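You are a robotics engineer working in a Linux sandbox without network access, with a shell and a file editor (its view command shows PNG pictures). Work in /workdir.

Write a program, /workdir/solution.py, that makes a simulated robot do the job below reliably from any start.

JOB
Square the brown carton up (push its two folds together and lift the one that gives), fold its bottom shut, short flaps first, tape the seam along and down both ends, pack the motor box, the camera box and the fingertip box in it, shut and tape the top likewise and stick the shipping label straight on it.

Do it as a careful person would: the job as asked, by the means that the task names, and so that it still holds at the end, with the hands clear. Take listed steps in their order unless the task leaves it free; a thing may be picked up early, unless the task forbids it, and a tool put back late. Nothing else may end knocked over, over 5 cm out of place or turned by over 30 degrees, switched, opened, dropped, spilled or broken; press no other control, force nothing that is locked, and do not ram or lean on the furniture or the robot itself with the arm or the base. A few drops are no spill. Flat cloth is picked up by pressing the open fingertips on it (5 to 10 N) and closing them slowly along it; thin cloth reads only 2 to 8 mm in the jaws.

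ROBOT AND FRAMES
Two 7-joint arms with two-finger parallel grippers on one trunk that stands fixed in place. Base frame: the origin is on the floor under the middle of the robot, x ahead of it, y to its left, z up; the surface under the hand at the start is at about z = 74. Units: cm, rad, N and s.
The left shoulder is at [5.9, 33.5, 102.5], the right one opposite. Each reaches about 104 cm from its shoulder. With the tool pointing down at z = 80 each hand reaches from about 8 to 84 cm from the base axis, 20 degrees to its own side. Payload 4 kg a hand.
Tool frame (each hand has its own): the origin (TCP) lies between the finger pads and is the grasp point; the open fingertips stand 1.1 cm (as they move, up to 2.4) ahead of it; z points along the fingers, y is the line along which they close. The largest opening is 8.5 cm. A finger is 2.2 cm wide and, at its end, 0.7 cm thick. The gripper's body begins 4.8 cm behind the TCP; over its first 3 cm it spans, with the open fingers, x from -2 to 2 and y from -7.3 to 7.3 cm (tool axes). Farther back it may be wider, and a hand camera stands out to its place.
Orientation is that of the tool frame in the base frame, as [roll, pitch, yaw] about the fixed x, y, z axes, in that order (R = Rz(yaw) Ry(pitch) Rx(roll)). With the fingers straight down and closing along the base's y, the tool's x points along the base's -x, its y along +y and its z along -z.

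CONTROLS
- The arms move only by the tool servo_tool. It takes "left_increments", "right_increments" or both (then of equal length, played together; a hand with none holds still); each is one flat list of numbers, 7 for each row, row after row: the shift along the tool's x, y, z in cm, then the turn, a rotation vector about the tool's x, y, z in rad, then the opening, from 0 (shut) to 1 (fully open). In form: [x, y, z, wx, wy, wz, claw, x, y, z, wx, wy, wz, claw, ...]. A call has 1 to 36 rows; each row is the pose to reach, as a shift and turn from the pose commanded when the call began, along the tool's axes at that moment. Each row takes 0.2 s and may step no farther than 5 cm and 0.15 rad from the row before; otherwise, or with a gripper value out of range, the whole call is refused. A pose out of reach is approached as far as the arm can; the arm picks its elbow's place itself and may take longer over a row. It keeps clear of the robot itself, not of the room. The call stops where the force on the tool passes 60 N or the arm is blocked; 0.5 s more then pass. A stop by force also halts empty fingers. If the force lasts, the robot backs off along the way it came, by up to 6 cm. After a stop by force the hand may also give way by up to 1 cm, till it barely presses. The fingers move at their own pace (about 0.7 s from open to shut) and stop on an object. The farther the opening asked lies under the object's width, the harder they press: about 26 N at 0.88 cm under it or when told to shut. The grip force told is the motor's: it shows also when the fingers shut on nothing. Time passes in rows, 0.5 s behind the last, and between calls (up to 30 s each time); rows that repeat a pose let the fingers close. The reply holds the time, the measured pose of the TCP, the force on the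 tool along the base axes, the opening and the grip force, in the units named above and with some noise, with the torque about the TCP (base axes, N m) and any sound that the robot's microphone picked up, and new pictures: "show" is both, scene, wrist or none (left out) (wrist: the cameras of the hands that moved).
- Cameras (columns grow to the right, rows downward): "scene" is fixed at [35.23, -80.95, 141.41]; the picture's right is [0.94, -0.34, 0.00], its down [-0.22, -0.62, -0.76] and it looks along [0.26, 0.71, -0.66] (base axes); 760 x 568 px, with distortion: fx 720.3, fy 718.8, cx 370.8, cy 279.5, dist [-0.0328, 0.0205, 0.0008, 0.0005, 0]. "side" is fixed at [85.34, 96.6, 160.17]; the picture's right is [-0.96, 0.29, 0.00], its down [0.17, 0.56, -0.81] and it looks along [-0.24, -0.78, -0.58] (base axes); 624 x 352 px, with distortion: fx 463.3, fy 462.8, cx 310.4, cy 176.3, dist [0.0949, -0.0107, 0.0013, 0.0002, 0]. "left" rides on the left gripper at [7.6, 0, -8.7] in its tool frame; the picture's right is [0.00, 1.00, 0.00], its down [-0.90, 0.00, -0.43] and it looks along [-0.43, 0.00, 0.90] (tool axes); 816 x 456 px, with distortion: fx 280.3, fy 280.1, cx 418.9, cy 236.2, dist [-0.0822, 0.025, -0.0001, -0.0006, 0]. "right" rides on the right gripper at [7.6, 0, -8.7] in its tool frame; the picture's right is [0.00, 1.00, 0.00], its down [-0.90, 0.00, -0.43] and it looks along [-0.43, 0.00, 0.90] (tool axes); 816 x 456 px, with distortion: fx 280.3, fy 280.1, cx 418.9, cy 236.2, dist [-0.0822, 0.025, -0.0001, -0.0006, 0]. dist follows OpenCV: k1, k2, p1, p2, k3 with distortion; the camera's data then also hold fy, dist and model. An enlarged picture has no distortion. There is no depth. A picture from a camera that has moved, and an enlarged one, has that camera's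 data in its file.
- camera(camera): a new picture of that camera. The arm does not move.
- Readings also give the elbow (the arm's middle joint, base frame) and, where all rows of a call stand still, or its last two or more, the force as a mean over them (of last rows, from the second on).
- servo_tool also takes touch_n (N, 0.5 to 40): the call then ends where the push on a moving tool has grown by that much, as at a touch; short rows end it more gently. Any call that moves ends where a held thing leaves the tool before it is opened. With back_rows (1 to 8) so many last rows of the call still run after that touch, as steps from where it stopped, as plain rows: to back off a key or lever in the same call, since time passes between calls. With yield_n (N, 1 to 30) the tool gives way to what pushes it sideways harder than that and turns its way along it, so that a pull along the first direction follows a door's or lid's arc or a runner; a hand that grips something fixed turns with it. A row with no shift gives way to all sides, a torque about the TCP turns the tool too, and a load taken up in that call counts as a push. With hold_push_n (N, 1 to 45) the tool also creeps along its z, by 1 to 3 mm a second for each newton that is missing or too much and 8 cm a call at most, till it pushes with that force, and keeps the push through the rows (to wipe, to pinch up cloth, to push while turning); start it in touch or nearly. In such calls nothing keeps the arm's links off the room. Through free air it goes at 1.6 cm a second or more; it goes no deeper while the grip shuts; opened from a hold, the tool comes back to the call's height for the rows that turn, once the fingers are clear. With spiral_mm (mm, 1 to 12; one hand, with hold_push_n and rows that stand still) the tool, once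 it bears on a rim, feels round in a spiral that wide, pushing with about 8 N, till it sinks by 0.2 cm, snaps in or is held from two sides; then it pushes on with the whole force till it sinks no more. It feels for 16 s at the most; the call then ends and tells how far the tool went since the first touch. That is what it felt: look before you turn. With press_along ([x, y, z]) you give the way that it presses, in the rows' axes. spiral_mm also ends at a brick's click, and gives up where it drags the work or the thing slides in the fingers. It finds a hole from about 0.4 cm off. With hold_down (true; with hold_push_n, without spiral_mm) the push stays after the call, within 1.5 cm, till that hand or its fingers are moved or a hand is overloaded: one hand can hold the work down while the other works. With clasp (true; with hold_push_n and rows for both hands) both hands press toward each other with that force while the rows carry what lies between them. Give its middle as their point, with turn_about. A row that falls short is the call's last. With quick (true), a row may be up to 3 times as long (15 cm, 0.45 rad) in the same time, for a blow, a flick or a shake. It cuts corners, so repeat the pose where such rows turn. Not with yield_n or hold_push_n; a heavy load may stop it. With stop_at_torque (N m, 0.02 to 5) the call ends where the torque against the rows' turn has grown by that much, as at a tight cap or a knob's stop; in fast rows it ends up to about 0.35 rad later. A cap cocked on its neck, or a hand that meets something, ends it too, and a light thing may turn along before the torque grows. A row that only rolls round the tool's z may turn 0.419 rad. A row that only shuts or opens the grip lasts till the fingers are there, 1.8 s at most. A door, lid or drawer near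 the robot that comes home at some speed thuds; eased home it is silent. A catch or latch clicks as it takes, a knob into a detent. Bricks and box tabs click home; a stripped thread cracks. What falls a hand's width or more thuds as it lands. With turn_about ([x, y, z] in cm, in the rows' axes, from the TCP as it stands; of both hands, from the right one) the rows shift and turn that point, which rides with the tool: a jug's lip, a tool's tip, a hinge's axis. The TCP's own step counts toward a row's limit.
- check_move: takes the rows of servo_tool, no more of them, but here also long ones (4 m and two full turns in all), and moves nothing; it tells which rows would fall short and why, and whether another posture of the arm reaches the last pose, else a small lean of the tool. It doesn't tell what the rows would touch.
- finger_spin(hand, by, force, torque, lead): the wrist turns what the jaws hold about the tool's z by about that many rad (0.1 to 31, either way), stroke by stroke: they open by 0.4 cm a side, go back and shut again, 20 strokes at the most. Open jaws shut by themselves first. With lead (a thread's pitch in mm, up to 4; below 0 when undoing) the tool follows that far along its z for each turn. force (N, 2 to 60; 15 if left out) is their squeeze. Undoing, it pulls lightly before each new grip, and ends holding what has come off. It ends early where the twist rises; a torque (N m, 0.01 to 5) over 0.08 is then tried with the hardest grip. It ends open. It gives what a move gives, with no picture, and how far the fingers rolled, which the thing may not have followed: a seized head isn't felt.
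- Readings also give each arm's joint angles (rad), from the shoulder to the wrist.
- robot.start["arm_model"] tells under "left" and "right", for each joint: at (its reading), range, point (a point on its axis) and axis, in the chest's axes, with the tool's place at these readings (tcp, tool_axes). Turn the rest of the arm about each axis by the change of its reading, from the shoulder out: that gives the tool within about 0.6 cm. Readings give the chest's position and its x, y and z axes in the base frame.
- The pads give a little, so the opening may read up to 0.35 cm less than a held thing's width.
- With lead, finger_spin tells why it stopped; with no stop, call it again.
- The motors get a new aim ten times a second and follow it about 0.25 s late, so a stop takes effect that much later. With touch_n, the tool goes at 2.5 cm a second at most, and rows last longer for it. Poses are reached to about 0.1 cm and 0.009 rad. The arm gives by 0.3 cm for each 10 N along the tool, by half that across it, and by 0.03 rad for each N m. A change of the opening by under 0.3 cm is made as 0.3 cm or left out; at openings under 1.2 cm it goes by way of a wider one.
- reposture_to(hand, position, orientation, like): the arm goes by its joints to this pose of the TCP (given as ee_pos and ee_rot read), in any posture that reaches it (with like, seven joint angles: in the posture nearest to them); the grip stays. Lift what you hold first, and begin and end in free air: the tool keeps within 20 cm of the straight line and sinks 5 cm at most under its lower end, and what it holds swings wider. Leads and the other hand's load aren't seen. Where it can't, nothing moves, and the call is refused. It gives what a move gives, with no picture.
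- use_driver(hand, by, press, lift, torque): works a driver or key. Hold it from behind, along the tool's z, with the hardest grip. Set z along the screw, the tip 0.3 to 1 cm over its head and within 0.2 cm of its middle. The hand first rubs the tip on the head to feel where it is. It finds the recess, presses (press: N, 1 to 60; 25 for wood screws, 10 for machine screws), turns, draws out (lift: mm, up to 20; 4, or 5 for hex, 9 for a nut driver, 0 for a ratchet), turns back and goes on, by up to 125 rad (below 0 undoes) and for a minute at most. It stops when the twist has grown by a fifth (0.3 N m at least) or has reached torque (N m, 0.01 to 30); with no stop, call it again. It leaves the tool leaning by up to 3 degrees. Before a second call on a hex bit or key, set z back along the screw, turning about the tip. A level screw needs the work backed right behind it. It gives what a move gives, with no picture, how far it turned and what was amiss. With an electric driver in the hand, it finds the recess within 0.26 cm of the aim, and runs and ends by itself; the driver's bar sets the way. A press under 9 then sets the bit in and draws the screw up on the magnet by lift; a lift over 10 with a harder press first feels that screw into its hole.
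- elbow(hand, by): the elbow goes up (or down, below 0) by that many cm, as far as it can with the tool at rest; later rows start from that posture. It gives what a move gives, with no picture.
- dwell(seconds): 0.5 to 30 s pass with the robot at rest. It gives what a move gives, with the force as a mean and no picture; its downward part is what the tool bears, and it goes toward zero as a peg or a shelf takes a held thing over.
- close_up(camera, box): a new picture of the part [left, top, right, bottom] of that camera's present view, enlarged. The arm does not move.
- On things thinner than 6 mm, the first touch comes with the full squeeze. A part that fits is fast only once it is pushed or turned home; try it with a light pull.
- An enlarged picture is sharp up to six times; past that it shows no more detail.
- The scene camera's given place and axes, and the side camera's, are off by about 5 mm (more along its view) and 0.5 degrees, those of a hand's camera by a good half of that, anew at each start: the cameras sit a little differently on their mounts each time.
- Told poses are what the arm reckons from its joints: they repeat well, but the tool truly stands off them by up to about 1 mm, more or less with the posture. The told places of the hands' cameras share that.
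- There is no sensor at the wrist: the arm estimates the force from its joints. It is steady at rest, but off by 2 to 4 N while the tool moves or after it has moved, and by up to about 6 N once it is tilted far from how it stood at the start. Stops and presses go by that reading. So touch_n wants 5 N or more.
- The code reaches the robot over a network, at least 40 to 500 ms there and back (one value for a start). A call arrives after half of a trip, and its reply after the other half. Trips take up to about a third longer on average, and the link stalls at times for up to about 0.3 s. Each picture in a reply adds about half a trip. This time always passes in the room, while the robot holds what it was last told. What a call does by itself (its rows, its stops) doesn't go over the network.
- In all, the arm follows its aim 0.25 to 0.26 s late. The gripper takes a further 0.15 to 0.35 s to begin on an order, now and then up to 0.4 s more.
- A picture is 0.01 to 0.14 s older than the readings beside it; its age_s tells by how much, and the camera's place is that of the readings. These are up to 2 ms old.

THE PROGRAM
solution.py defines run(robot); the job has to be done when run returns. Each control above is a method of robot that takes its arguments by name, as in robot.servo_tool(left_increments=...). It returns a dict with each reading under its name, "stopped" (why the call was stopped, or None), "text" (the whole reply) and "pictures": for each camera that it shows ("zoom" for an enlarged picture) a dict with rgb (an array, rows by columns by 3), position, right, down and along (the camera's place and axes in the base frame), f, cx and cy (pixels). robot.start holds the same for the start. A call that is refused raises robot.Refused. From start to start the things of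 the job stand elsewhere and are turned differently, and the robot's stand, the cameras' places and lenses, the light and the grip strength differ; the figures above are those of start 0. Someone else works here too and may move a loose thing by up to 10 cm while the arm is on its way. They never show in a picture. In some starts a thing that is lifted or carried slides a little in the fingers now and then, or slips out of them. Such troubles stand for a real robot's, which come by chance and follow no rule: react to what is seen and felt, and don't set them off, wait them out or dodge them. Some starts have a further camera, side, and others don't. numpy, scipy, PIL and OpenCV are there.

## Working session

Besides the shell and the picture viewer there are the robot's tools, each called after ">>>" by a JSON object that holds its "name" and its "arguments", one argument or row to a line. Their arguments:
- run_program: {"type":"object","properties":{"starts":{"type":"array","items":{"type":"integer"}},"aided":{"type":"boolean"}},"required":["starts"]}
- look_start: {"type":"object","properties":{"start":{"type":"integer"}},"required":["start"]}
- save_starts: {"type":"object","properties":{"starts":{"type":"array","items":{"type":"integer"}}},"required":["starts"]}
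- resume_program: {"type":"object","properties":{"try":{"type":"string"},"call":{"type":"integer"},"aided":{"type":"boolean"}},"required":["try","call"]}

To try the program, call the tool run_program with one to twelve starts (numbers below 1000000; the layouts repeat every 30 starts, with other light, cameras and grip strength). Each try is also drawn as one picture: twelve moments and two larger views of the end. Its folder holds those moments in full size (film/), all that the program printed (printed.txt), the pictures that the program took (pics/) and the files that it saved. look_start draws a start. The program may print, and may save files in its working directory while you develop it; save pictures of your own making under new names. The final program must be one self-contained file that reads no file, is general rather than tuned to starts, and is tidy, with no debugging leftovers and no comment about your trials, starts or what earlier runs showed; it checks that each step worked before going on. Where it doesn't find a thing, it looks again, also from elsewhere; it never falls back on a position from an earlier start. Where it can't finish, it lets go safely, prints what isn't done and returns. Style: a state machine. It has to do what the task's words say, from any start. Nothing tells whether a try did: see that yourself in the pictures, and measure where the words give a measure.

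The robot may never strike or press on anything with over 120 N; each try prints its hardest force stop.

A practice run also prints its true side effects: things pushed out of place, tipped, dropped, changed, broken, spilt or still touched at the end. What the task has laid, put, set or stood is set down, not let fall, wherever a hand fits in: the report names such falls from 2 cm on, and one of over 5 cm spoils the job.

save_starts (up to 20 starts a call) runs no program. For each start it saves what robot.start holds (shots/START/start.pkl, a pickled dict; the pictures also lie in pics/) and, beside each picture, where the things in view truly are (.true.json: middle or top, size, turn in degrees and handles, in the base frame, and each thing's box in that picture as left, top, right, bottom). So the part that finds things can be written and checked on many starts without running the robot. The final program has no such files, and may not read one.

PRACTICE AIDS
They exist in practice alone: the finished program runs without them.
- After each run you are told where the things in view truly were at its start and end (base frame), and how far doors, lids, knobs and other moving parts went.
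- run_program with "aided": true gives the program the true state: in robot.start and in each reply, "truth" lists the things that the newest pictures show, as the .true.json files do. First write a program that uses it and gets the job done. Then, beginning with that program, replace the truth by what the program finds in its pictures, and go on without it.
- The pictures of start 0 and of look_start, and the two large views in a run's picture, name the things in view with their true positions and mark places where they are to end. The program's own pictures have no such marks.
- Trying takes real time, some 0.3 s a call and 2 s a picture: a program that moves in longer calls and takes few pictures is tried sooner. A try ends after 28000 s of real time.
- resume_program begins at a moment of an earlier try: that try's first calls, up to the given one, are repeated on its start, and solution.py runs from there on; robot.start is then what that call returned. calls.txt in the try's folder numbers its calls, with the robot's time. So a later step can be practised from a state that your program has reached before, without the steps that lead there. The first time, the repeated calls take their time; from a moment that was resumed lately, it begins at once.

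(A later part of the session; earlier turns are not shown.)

```bash
cd /workdir; wc -l parts/*; cat parts/a_base.py parts/b_arm.py
```

```text
   144 parts/a_base.py
   385 parts/b_arm.py
   251 parts/c_vision.py
   225 parts/d_things.py
   260 parts/e_paths.py
   851 parts/f_job.py
  2116 total
"""Erects a flat carton, tapes its bottom, packs three boxes, tapes its top and labels it.

Lengths are in cm, angles in degrees unless they are joint angles, forces in N. The carton's own axes
are u (along the seam, to the robot's left) and v (across the seam, away from the robot).
"""
from collections import Counter, namedtuple
from functools import partial
from itertools import combinations, product

import cv2
import numpy as np
from scipy.optimize import least_squares
from scipy.spatial.transform import Rotation

X, Y, Z = np.eye(3)
HANDS = ("left", "right")
SIDE = {"left": 1, "right": -1}
OTHER = {"left": "right", "right": "left"}
TABLE = 74.0
STROKE = 8.5

# The carton: half sizes to the creases, and the length of a flap.
HALF_U, HALF_V, HALF_WALL, FLAP, BOARD = 11.2, 9.25, 5.05, 9.2, 0.4
SHORT_HINGE, SHUT_TOP, LONG_HALF, SHORT_HALF, FLAT = 4.6, 5.25, 10.3, 8.6, 3.0
BOXES = {"motor box": (8.0, 4.5, 4.0), "camera box": (6.5, 5.0, 3.5), "fingertip box": (9.0, 4.0, 3.0)}
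BOX_COLOUR = {"motor box": "blue", "camera box": "red", "fingertip box": "orange"}
LABEL_LENGTH, LABEL_WIDTH, FEEDER_TOP = 11.4, 9.1, 81.5
# The tape gun's own axes: x from the handle to the roller, y towards the roll, z up as it lies.
GUN_LEVEL = 76.9
ROLL, ROLLER = (3.65, 1.0), np.array([14.15, -5.05, 0.0])


class Trouble(Exception):
    """A step did not work out."""


# ---------------------------------------------------------------------------------------------- geometry

Pose = namedtuple("Pose", "p R opening")
Block = namedtuple("Block", "centre R half")


def sin(degrees):
    return np.sin(np.radians(degrees))


def cos(degrees):
    return np.cos(np.radians(degrees))


def unit(vector):
    return np.asarray(vector, float) / np.linalg.norm(vector)


def rot(axis, degrees):
    return Rotation.from_rotvec(unit(axis) * np.radians(degrees)).as_matrix()


def yawed(degrees):
    c, s = cos(degrees), sin(degrees)
    return np.array([[c, -s, 0], [s, c, 0], [0, 0, 1.0]])


def wrap(degrees, period=360):
    return (degrees + period / 2) % period - period / 2


def turn_between(first, second):
    return Rotation.from_matrix(second @ first.T).as_rotvec()


def aimed(fingers, camera):
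    """The orientation with the fingers along one direction and the camera towards the other."""
    z = unit(fingers)
    x = unit(camera - z * (camera @ z))
    return np.stack([x, np.cross(z, x), z], 1)


def leaning(out, degrees, camera=1):
    """A hand that leans from upright towards `out`, with its camera on that side (1) or opposite (-1)."""
    return aimed(-Z * cos(degrees) - out * sin(degrees), (out * cos(degrees) - Z * sin(degrees)) * camera)


def finger_reach(opening):
    """How far the fingertips stand ahead of the TCP."""
    return np.interp(opening, [0, 0.25, 0.5, 0.75, 1], [2.4, 2.35, 2.15, 1.75, 1.1])


def tips_at(point, R, opening=0.0, short=0.0):
    """The pose that puts the fingertips, or a place `short` behind them, at a point."""
    return Pose(point - R[:, 2] * (finger_reach(opening) - short), R, opening)


def shifted(pose, by):
    return pose._replace(p=pose.p + by)


def opened(pose, opening):
    return pose._replace(opening=opening)


def steps_between(first, second, cm, rad):
    return max(1, int(np.ceil(max(np.linalg.norm(second.p - first.p) / cm,
                                  np.linalg.norm(turn_between(first.R, second.R)) / rad) - 1e-6)))


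def between(first, second, count):
    """`count` even steps that lead from one pose to the next."""
    turn = turn_between(first.R, second.R)
    return [Pose(first.p + (second.p - first.p) * k, Rotation.from_rotvec(turn * k).as_matrix() @ first.R,
                 second.opening) for k in np.arange(1, count + 1) / count]


def densified(path, cm=5.0, rad=0.25):
    return path[:1] + [pose for a, b in zip(path, path[1:]) for pose in between(a, b, steps_between(a, b, cm, rad))]


def block(centre, R, size):
    return Block(np.asarray(centre, float), R, np.asarray(size, float) / 2)


CORNER_SIGNS = np.array(list(product((-1, 1), repeat=3)))


def corners(solid):
    return solid.centre + (CORNER_SIGNS * solid.half) @ solid.R.T


def gap_to_blocks(balls, blocks):
    """The least gap between balls (..., n, 4: centre and radius) and blocks."""
    gap = np.full(balls.shape[:-2], 99.0)
    for solid in blocks:
        out = np.abs((balls[..., :3] - solid.centre) @ solid.R) - solid.half
        distance = np.linalg.norm(np.maximum(out, 0), axis=-1) + np.minimum(out.max(-1), 0)
        gap = np.minimum(gap, (distance - balls[..., 3]).min(-1))
    return gap


def gap_to_balls(balls, others):
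    a, b = balls[..., :3], others[..., :3]
    squares = (a ** 2).sum(-1)[..., :, None] + (b ** 2).sum(-1)[..., None, :] - 2 * a @ np.swapaxes(b, -1, -2)
    return ((np.sqrt(np.maximum(squares, 0)) - others[..., None, :, 3]).min(-1) - balls[..., 3]).min(-1)




# -------------------------------------------------------------------------------------------------- arms

# Balls that cover a hand, in tool axes: x, y when shut, y when open, z when shut, z when open, radius.
FINGER_BALLS = [(x, s * 0.45, s * 4.7, z, z - 1.3, 0.6) for s in (1, -1) for z in (1.85, 0.7, -0.5) for x in (0.55, -0.55)]
HAND_BALLS = np.array(
    FINGER_BALLS
    + [(0, s * shut, s * wide, z, z_wide, r) for s in (1, -1) for shut, wide, z, z_wide, r in (
        (1.3, 5.6, -2.3, -3.0, 1.3), (3.1, 6.1, -4.2, -4.4, 1.4), (4.9, 5.9, -6.2, -6.2, 1.5), (4.6, 5.4, -8.3, -8.3, 1.7),
        (1.6, 1.6, -6.9, -6.9, 2.2))]
    + [(x, y, y, z, z, r) for x, y, z, r in (
        (0, 0, -11.5, 3.9), (0, 0, -15, 3.9), (0, 0, -19, 3.9), (0, 0, -23, 4.1), (0, 0, -27, 4.6), (0, 0, -31, 5.2),
        (-4.1, 1, -9.2, 1.6), (-4.1, -1, -9.2, 1.6), (-4.1, 1, -10.8, 1.6), (-4.1, -1, -10.8, 1.6),
        (8.05, 0, -9.65, 2.1), (5, 0, -11, 1.5), (5.6, 2.7, -14.9, 2.3), (5.6, 0, -14.9, 2.3), (5.6, -2.7, -14.9, 2.3))])
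FINGERS = len(FINGER_BALLS)
WRIST = 31.0
NO_LOAD = np.zeros((0, 4))
SWIVELS = np.arange(-80, 81, 20)

Plan = namedtuple("Plan", "cost index path postures balls")


def hand_balls(p, R, opening, load=NO_LOAD):
    """The balls of hands at poses given as arrays, followed by those of what they hold."""
    x, y_shut, y_open, z_shut, z_open, radius = HAND_BALLS.T
    opening = np.asarray(opening, float)[..., None]
    drawn_in = (finger_reach(0) - finger_reach(opening)) / (finger_reach(0) - finger_reach(1))
    local = np.stack(np.broadcast_arrays(x, y_shut + (y_open - y_shut) * opening, z_shut + (z_open - z_shut) * drawn_in, radius), -1)
    local = np.concatenate([local, np.broadcast_to(load, local.shape[:-2] + load.shape)], -2)
    centres = local[..., :3] @ np.swapaxes(R, -1, -2) + p[..., None, :]
    return np.concatenate([centres, np.broadcast_to(local[..., 3:], centres.shape[:-1] + (1,))], -1)


def crowding(gap, wanted):
    """The cost of a gap that is smaller than wanted; it grows steeply towards contact."""
    return np.maximum(wanted - gap, 0) * 2.0 / wanted + np.maximum(0.8 - gap, 0) * 8


class Arm:
    """Kinematics of one arm, for many postures at a time."""

    def __init__(self, model, chest, chest_axes):
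        self.zero, (self.low, self.high) = np.array(model["at"]), np.array(model["range"]).T
        self.points = np.array(model["point"]) @ chest_axes + chest
        self.axes = np.array([unit(axis) for axis in model["axis"]]) @ chest_axes
        self.tcp = np.array(model["tcp"]) @ chest_axes + chest
        self.tool = Rotation.from_matrix((np.array(model["tool_axes"]) @ chest_axes).T).as_matrix()
        self.cross = [np.cross(np.eye(3), axis) for axis in self.axes]
        self.shoulder = self.points[1]
        _, (self.upright,), (points,), (axes,) = self.forward(np.zeros((1, 7)))
        self.signs, self.lengths = np.sign(axes[:, 1] + axes[:, 2]), np.diff(points[[1, 3, 5], 2])
        self.column = np.array([[*(self.shoulder - Z * drop), 6.5] for drop in (0, 8, 16, 24)])

    def forward(self, q):
        R, shift, points, axes = np.broadcast_to(np.eye(3), (len(q), 3, 3)), 0, [], []
        for point, axis, K, angle in zip(self.points, self.axes, self.cross, (q - self.zero).T[:, :, None, None]):
            points.append(R @ point + shift)
            axes.append(R @ axis)
            R = R @ (np.eye(3) + np.sin(angle) * K + (1 - np.cos(angle)) * (K @ K))
            shift = points[-1] - R @ point
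        return R @ self.tcp + shift, R @ self.tool, np.stack(points, 1), np.stack(axes, 1)

    def solve(self, p, R, q, rounds):
        """Leads postures to poses by least joint motion, away from the limits; also tells which arrive."""
        for done in range(rounds + 1):
            tcp, tool, points, axes = self.forward(q)
            error = np.c_[(p - tcp) / 30, Rotation.from_matrix(R @ tool.transpose(0, 2, 1)).as_rotvec()]
            size = np.linalg.norm(error, axis=1, keepdims=True)
            if done == rounds:
                return q, size[:, 0] < 0.008
            J = np.concatenate([np.cross(axes, tcp[:, None] - points) / 30, axes], 2)
            inverse = J @ np.linalg.inv(J.transpose(0, 2, 1) @ J + 1e-3 * np.eye(6))
            pull = 0.2 * (np.maximum(self.low + 0.3 - q, 0) - np.maximum(q + 0.3 - self.high, 0))
            wanted = error * np.minimum(1, 0.4 / np.maximum(size, 1e-9)) - np.einsum("nij,ni->nj", J, pull)
            q = np.clip(q + pull + np.einsum("nij,nj->ni", inverse, wanted), self.low, self.high)

    def guesses(self, p, R):
        """Rough postures (poses, 4 * swivels, 7) for poses, with the elbow swung by each of SWIVELS from straight up."""
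        upper, lower = self.lengths
        span = (p - R[:, :, 2] * WRIST - self.shoulder)[:, None]
        length = np.linalg.norm(span, axis=-1, keepdims=True)
        along = span / length
        aside = np.cross(along, Z) / np.maximum(np.linalg.norm(along[..., :2], axis=-1, keepdims=True), 1e-6)
        out = np.cross(aside, along) * cos(SWIVELS)[:, None] + aside * sin(SWIVELS)[:, None]
        rise = np.arccos(np.clip((upper ** 2 + length ** 2 - lower ** 2) / (2 * upper * length), -1, 1))
        bend = np.arccos(np.clip((length ** 2 - upper ** 2 - lower ** 2) / (2 * upper * lower), -1, 1))

        def link(angle):
            x, z = along * np.sin(angle) - out * np.cos(angle), along * np.cos(angle) + out * np.sin(angle)
            return np.stack([x, np.cross(z, x), z], -1)

        def both_ways(M):
            angles = np.stack([np.arctan2(M[..., 1, 2], M[..., 0, 2]), np.arccos(np.clip(M[..., 2, 2], -1, 1)),
                               np.arctan2(M[..., 2, 1], -M[..., 2, 0])], -1)
            return angles, wrap(angles * [1, -1, 1] + [np.pi, 0, np.pi], 2 * np.pi)

        wrists = both_ways(np.swapaxes(link(rise - bend), -1, -2) @ (R @ self.upright.T)[:, None])
        return np.concatenate([np.concatenate([shoulder, bend + 0 * out[..., :1], wrist], -1)
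                               for shoulder in both_ways(link(rise)) for wrist in wrists], 1) * self.signs

    def follow(self, p, R, chosen, present):
        """The different ways to follow the chosen ones of some paths: each way's path number and its postures."""
        q = self.guesses(p[chosen, 0], R[chosen, 0])
        index, q = np.repeat(chosen, q.shape[1]), q.reshape(-1, 7)
        index, q = np.r_[index, chosen], np.vstack([q, self.solve(p[chosen, 0], R[chosen, 0], np.tile(present, (len(chosen), 1)), 12)[0]])
        usual = ((q >= self.low) & (q <= self.high)).all(1) & (np.abs(q[:, 0]) < np.where(q[:, 1] > 0, 2.1, 1.1)) & (q[:, 1] > -0.8)
        index, q = index[usual], q[usual]
        q, arrived = self.solve(p[index, 0], R[index, 0], q, 4)
        index, postures = index[arrived], q[arrived][:, None]
        for step in range(1, p.shape[1]):
            if len(index):
                q, arrived = self.solve(p[index, step], R[index, step], postures[:, -1], 4)
                index, postures = index[arrived], np.concatenate([postures, q[:, None]], 1)[arrived]
        return index, postures

    def balls(self, q, opening, load=NO_LOAD):
        """The balls of the hand, its load, the forearm and the upper arm."""
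        tcp, tool, points, _ = self.forward(q.reshape(-1, 7))
        shares = np.linspace(0.2, 1, 5)[:, None]
        wrist, elbow, shoulder = (points[:, joint, None] for joint in (5, 3, 1))
        links = np.concatenate([wrist + (elbow - wrist) * shares, elbow + (shoulder - elbow) * shares], 1)
        balls = np.concatenate([hand_balls(tcp, tool, np.broadcast_to(opening, q.shape[:-1]).ravel(), load),
                                np.concatenate([links, np.full(links.shape[:2] + (1,), 5.4)], 2)], 1)
        return balls.reshape(q.shape[:-1] + balls.shape[1:])

    def strain(self, q):
        """The cost of postures near a joint limit, with a straight wrist, or with the elbow low."""
        margin = np.minimum(q - self.low, self.high - q).min(-1)
        return (np.maximum(0.35 - margin, 0) * 8 + np.maximum(0.1 - margin, 0) * 40
                + np.maximum(0.3 - np.abs(q[..., 5]), 0) * 4 + np.maximum(q[..., 1] - 1.5, 0) * 3)


class Rig:
    """Moves the two arms: plans postures for paths, travels between them and plays the paths."""

    def __init__(self, robot):
        self.robot, self.reading, self.sounds = robot, robot.start, []
        chest = np.array(self.reading["chest position"], float), np.array(self.reading["chest axes"], float)
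        self.arms = {hand: Arm(robot.start["arm_model"][hand], *chest) for hand in HANDS}
        self.aim = {hand: self.pose(hand) for hand in HANDS}
        self.load, self.random = dict.fromkeys(HANDS, NO_LOAD), np.random.default_rng(0)

    def note(self, reply):
        if "left_ee_pos" in reply:
            self.reading = reply
        self.sounds += [line for line in reply.get("text", "").split("\n") if line.startswith("heard")]
        return reply

    def width(self, hand):
        return self.reading[hand + "_gripper_width"]

    def force(self, hand):
        return np.array(self.reading[hand + "_force"], float)

    def posture(self, hand):
        return np.array(self.reading[hand + "_joint angles"], float)

    def pose(self, hand):
        return Pose(np.array(self.reading[hand + "_ee_pos"], float), Rotation.from_euler("xyz", self.reading[hand + "_ee_rot"]).as_matrix(),
                    float(np.clip(self.width(hand) / STROKE, 0, 1)))

    def balls(self, hand, load=NO_LOAD):
        return self.arms[hand].balls(self.posture(hand), self.pose(hand).opening, load)

    def resync(self, hand):
        self.aim[hand] = opened(self.pose(hand), self.aim[hand].opening)

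    def move(self, paths, cm=4.0, rad=0.14, rest=0, **options):
        """Plays paths of equally many poses, {hand: poses}, together. Returns why it ended early, or None."""
        rows = {hand: [self.aim[hand]] for hand in paths}
        for poses in zip(*paths.values()):
            count = max(steps_between(rows[hand][-1], pose, cm, rad) for hand, pose in zip(paths, poses))
            for hand, pose in zip(paths, poses):
                rows[hand] += between(rows[hand][-1], pose, count)
        rows = {hand: poses[1:] + poses[-1:] * rest for hand, poses in rows.items()}
        for first in range(0, len(next(iter(rows.values()))), 36):
            part = {hand: poses[first:first + 36] for hand, poses in rows.items()}
            increments = {hand + "_increments": self.increments(self.aim[hand], poses) for hand, poses in part.items()}
            stopped = self.note(self.robot.servo_tool(**increments, **options))["stopped"]
            for hand, poses in part.items():
                self.aim[hand], pose = poses[-1], self.pose(hand)
                give = 0.6 + 0.1 * np.linalg.norm(self.force(hand))
                if not stopped and steps_between(pose, poses[-1], give, 0.06 + give / 15) > 1:
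                    stopped = f"the {hand} hand fell short"
            if stopped:
                for hand in HANDS:
                    self.resync(hand)
                return stopped
        return None

    @staticmethod
    def increments(start, poses):
        return [float(value) for pose in poses for value in (
            *(pose.p - start.p) @ start.R, *turn_between(start.R, pose.R) @ start.R, np.clip(pose.opening, 0, 1))]

    def play(self, paths, **options):
        """Like move, for paths that must be played to their end."""
        stopped = self.move(paths, **options)
        if stopped:
            raise Trouble(stopped)

    def release(self, paths, **options):
        """Like play, for hands that let go of something, which is reported as a stop."""
        for _ in range(2):
            stopped = self.move(paths, **options)
            if not stopped or "left the tool" not in stopped:
                break
        if stopped:
            raise Trouble(stopped)

    def wait(self, seconds):
        self.note(self.robot.dwell(seconds=seconds))

    def grip(self, hand, opening):
        self.move({hand: [opened(self.aim[hand], opening)]}, rest=2)
        return self.width(hand)

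    # Planning

    def room(self, hand, balls, blocks):
        """The gap between an arm and the blocks, the table, and the two columns."""
        gap = np.minimum(gap_to_blocks(balls, blocks), (balls[..., FINGERS:, 2] - balls[..., FINGERS:, 3]).min(-1) - TABLE + 0.8)
        gap = np.minimum(gap, gap_to_balls(balls[..., FINGERS:, :], self.arms[OTHER[hand]].column) - 1.5)
        return np.minimum(gap, gap_to_balls(balls[..., FINGERS:-10, :], self.arms[hand].column) - 1.5)

    def rate(self, hand, options, blocks, load=NO_LOAD, beside=None, tried=24):
        """Plans for options (cost, path) with equally many poses: one for each posture that can follow, best first.

        beside holds balls that the other arm takes up meanwhile.
        """
        arm = self.arms[hand]
        dense = [path[:1] + [pose for a, b in zip(path, path[1:]) for pose in between(a, b, 3)] for _, path in options]
        p, R, opening = (np.array([[pose[field] for pose in path] for path in dense], float) for field in range(3))
        costs = np.array([cost for cost, _ in options], float)
        reach = np.linalg.norm(p - R[..., 2] * WRIST - arm.shoulder, axis=-1)
        rough = (costs + crowding(gap_to_blocks(hand_balls(p, R, opening), blocks).min(1), 3)
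                 + np.maximum(reach.max(1) - 70, 0) + np.maximum(27 - reach.min(1), 0))
        if beside is not None:
            rough += crowding(gap_to_balls(hand_balls(p[:, -1], R[:, -1], opening[:, -1]), beside), 3)
        index, postures = arm.follow(p, R, np.argsort(rough)[:tried], self.posture(hand))
        if not len(index):
            return []
        balls = arm.balls(postures, opening[index], load)
        gap = self.room(hand, balls, blocks).min(1)
        if beside is not None:
            gap = np.minimum(gap, np.min([gap_to_balls(balls[:, step], beside) for step in range(0, balls.shape[1], 3)], 0) - 0.3)
        total = costs[index] + crowding(gap, 3) + arm.strain(postures).max(1) + 0.06 * np.abs(postures[:, 0] - self.posture(hand)).sum(1)
        return [Plan(total[k], index[k], options[index[k]][1], postures[k], balls[k]) for k in np.argsort(total) if gap[k] > 0]

    def plan(self, hand, options, blocks, **more):
        plans = self.rate(hand, options, blocks, **more)
        if not plans:
            raise Trouble(f"the {hand} arm has no way to do it")
        return plans[0]

    @staticmethod
    def pair(plans):
        """The best two plans, one for each hand, that keep the arms apart when they are played together."""
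        least, best = np.inf, None
        for right in varied(plans["right"]):
            lefts = [left for left in plans["left"][:150] if left.cost + right.cost < least]
            if lefts:
                gaps = gap_to_balls(np.array([left.balls[::-2] for left in lefts]), right.balls[::-2]).min(1)
                costs = [left.cost for left in lefts] + crowding(gaps - 1, 4) + np.where(gaps > 0.3, 0, np.inf)
                if costs.min() + right.cost < least:
                    least, best = costs.min() + right.cost, {"left": lefts[costs.argmin()]._replace(cost=costs.min()), "right": right}
        if best is None:
            raise Trouble("the two arms have no way to do it")
        return best

    def plan_both(self, options, blocks, **more):
        return self.pair({hand: self.rate(hand, options[hand], blocks, self.load[hand], **more) for hand in HANDS})

    # Travelling

    def route(self, hand, goal, blocks):
        """Postures that lead by straight joint motions to a goal posture, well clear of everything; or None."""
        arm, start, other = self.arms[hand], self.posture(hand), self.balls(OTHER[hand], self.load[OTHER[hand]])

        def gaps(postures):
            balls = arm.balls(postures, self.pose(hand).opening, self.load[hand])
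            return np.minimum(self.room(hand, balls, blocks), gap_to_balls(balls[..., FINGERS::2, :], other[FINGERS::2]) - 1.5)

        least = min(2.0, gaps(np.array([start, goal])).min() - 0.3)
        shares = np.linspace(0, 1, 12)[:, None]
        ends = arm.forward(np.array([start, goal]))
        for spread, count in ((0, 1), (0.1, 40), (0.3, 100), (0.6, 200), (0.4, 300), (0.8, 300), (1.1, 300)):
            vias = start + (goal - start) * np.array([[1 / 3], [2 / 3]]) + np.zeros((count, 1, 1))
            if spread:
                vias = start + (goal - start) * np.sort(self.random.uniform(-0.1, 1.1, (count, 2, 1)), 1)
                vias += self.random.normal(size=(count, 1, 7)) * spread + self.random.normal(size=(count, 2, 7)) * spread / 3
                for k, height in enumerate((6, 12, 20)):
                    vias[k] = arm.solve(ends[0] + Z * height, ends[1], np.array([start, goal]), 8)[0]
            stops = np.concatenate([np.tile(start, (count, 1, 1)), np.clip(vias, arm.low + 0.1, arm.high - 0.1), np.tile(goal, (count, 1, 1))], 1)
            legs = np.diff(stops, axis=1)
            gap = gaps(stops[:, :3, None] + legs[:, :, None] * shares).reshape(count, -1)
            cost = np.abs(legs).max(2).sum(1) + 2 * np.maximum(4 - gap, 0).mean(1) + 1000 * (gap.min(1) < least)
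            if cost.min() < 1000:
                return list(stops[cost.argmin()]) if spread else [start, goal]
        return None

    def swing(self, hand, start, goal, depth=0):
        """One straight joint motion, in pieces where the tool would bow too far for a single call."""
        tcp, tool, _, _ = self.arms[hand].forward(np.linspace(start, goal, 9))
        bow = np.linalg.norm(tcp - np.linspace(tcp[0], tcp[-1], 9), axis=1).max()
        if depth >= 3 or (bow < 16 and tcp[:, 2].min() > min(tcp[0, 2], tcp[-1, 2]) - 3.5):
            try:
                stopped = self.note(self.robot.reposture_to(hand=hand, position=tcp[-1].tolist(), like=goal.tolist(),
                                                            orientation=Rotation.from_matrix(tool[-1]).as_euler("xyz").tolist()))["stopped"]
                self.resync(hand)
                if stopped:
                    raise Trouble(stopped)
                return
            except self.robot.Refused as refusal:
                if depth >= 3:
                    raise Trouble(str(refusal))
        self.swing(hand, start, (start + goal) / 2, depth + 1)
        self.swing(hand, (start + goal) / 2, goal, depth + 1)

    def travel(self, hand, plan, blocks):
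        """Brings a hand to the start of its plan; False if the way is barred."""
        stops = self.route(hand, plan.postures[0], blocks)
        for start, goal in zip(stops or [], (stops or [])[1:]):
            if np.abs(goal - start).max() > 0.02:
                self.swing(hand, start, goal)
        return stops is not None

    def park(self, hand, blocks):
        """Takes an arm out of the other's way, to its own side."""
        options = [(0, [Pose(np.array([x, SIDE[hand] * 46.0, 112]), aimed(-Z, yawed(turn) @ X), self.aim[hand].opening)])
                   for x in (36, 42) for turn in range(0, 360, 90)]
        if not self.travel(hand, self.plan(hand, options, blocks, load=self.load[hand]), blocks):
            raise Trouble(f"the {hand} arm cannot get out of the way")

    def begin(self, plans, blocks, settle=True):
        """Brings the hands to the starts of their plans, {hand: plan}; an arm that is in the way yields."""
        def hindered(hand):
            needed = plans[hand].balls[:1] if len(plans) > 1 else plans[hand].balls
            return gap_to_balls(needed, self.balls(OTHER[hand], self.load[OTHER[hand]])).min() < 4

        waiting = sorted(plans, key=hindered)
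        for hand in waiting:
            yields = hand == waiting[0]
            if yields and hindered(hand) or not self.travel(hand, plans[hand], blocks):
                if yields:
                    self.park(OTHER[hand], blocks)
                if not self.travel(hand, plans[hand], blocks):
                    raise Trouble(f"the {hand} arm finds no way there")
        if settle:
            self.play({hand: plan.path[:1] for hand, plan in plans.items()})


def varied(plans, each=4, most=12):
    """The best plans, with only a few postures for each option."""
    counts, kept = {}, []
    for plan in plans:
        counts[plan.index] = counts.get(plan.index, 0) + 1
        if counts[plan.index] <= each:
            kept.append(plan)
    return kept[:most]


def cost_of(*planners):
    """The summed cost of the plans that some functions make, each as a dict; endless if one finds no way."""
    try:
        return sum(plan.cost for planner in planners for plan in planner().values())
    except Trouble:
        return np.inf


def best_place(places, rough, cost_at, tries, good):
    """The least cost of some places and its row. They are tried by their rough costs, till one is good enough."""
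    rough, spurned, best = np.array(rough), np.zeros(len(places)), (np.inf, None)
    for tried in range(min(3 * tries, len(places))):
        row = (rough + spurned).argmin()
        if rough[row] + good / 2 > best[0] or (tried >= tries and best[0] < 2 * good):
            break
        cost = cost_at(places[row])
        best = min(best, (rough[row] + cost, row), key=lambda pair: pair[0])
        if cost < good:
            break
        spurned += 2 * np.exp(-(((places - places[row]) / [4, 5, 8, 3][:places.shape[1]]) ** 2).sum(1))
        spurned[row] = np.inf
    return best
```

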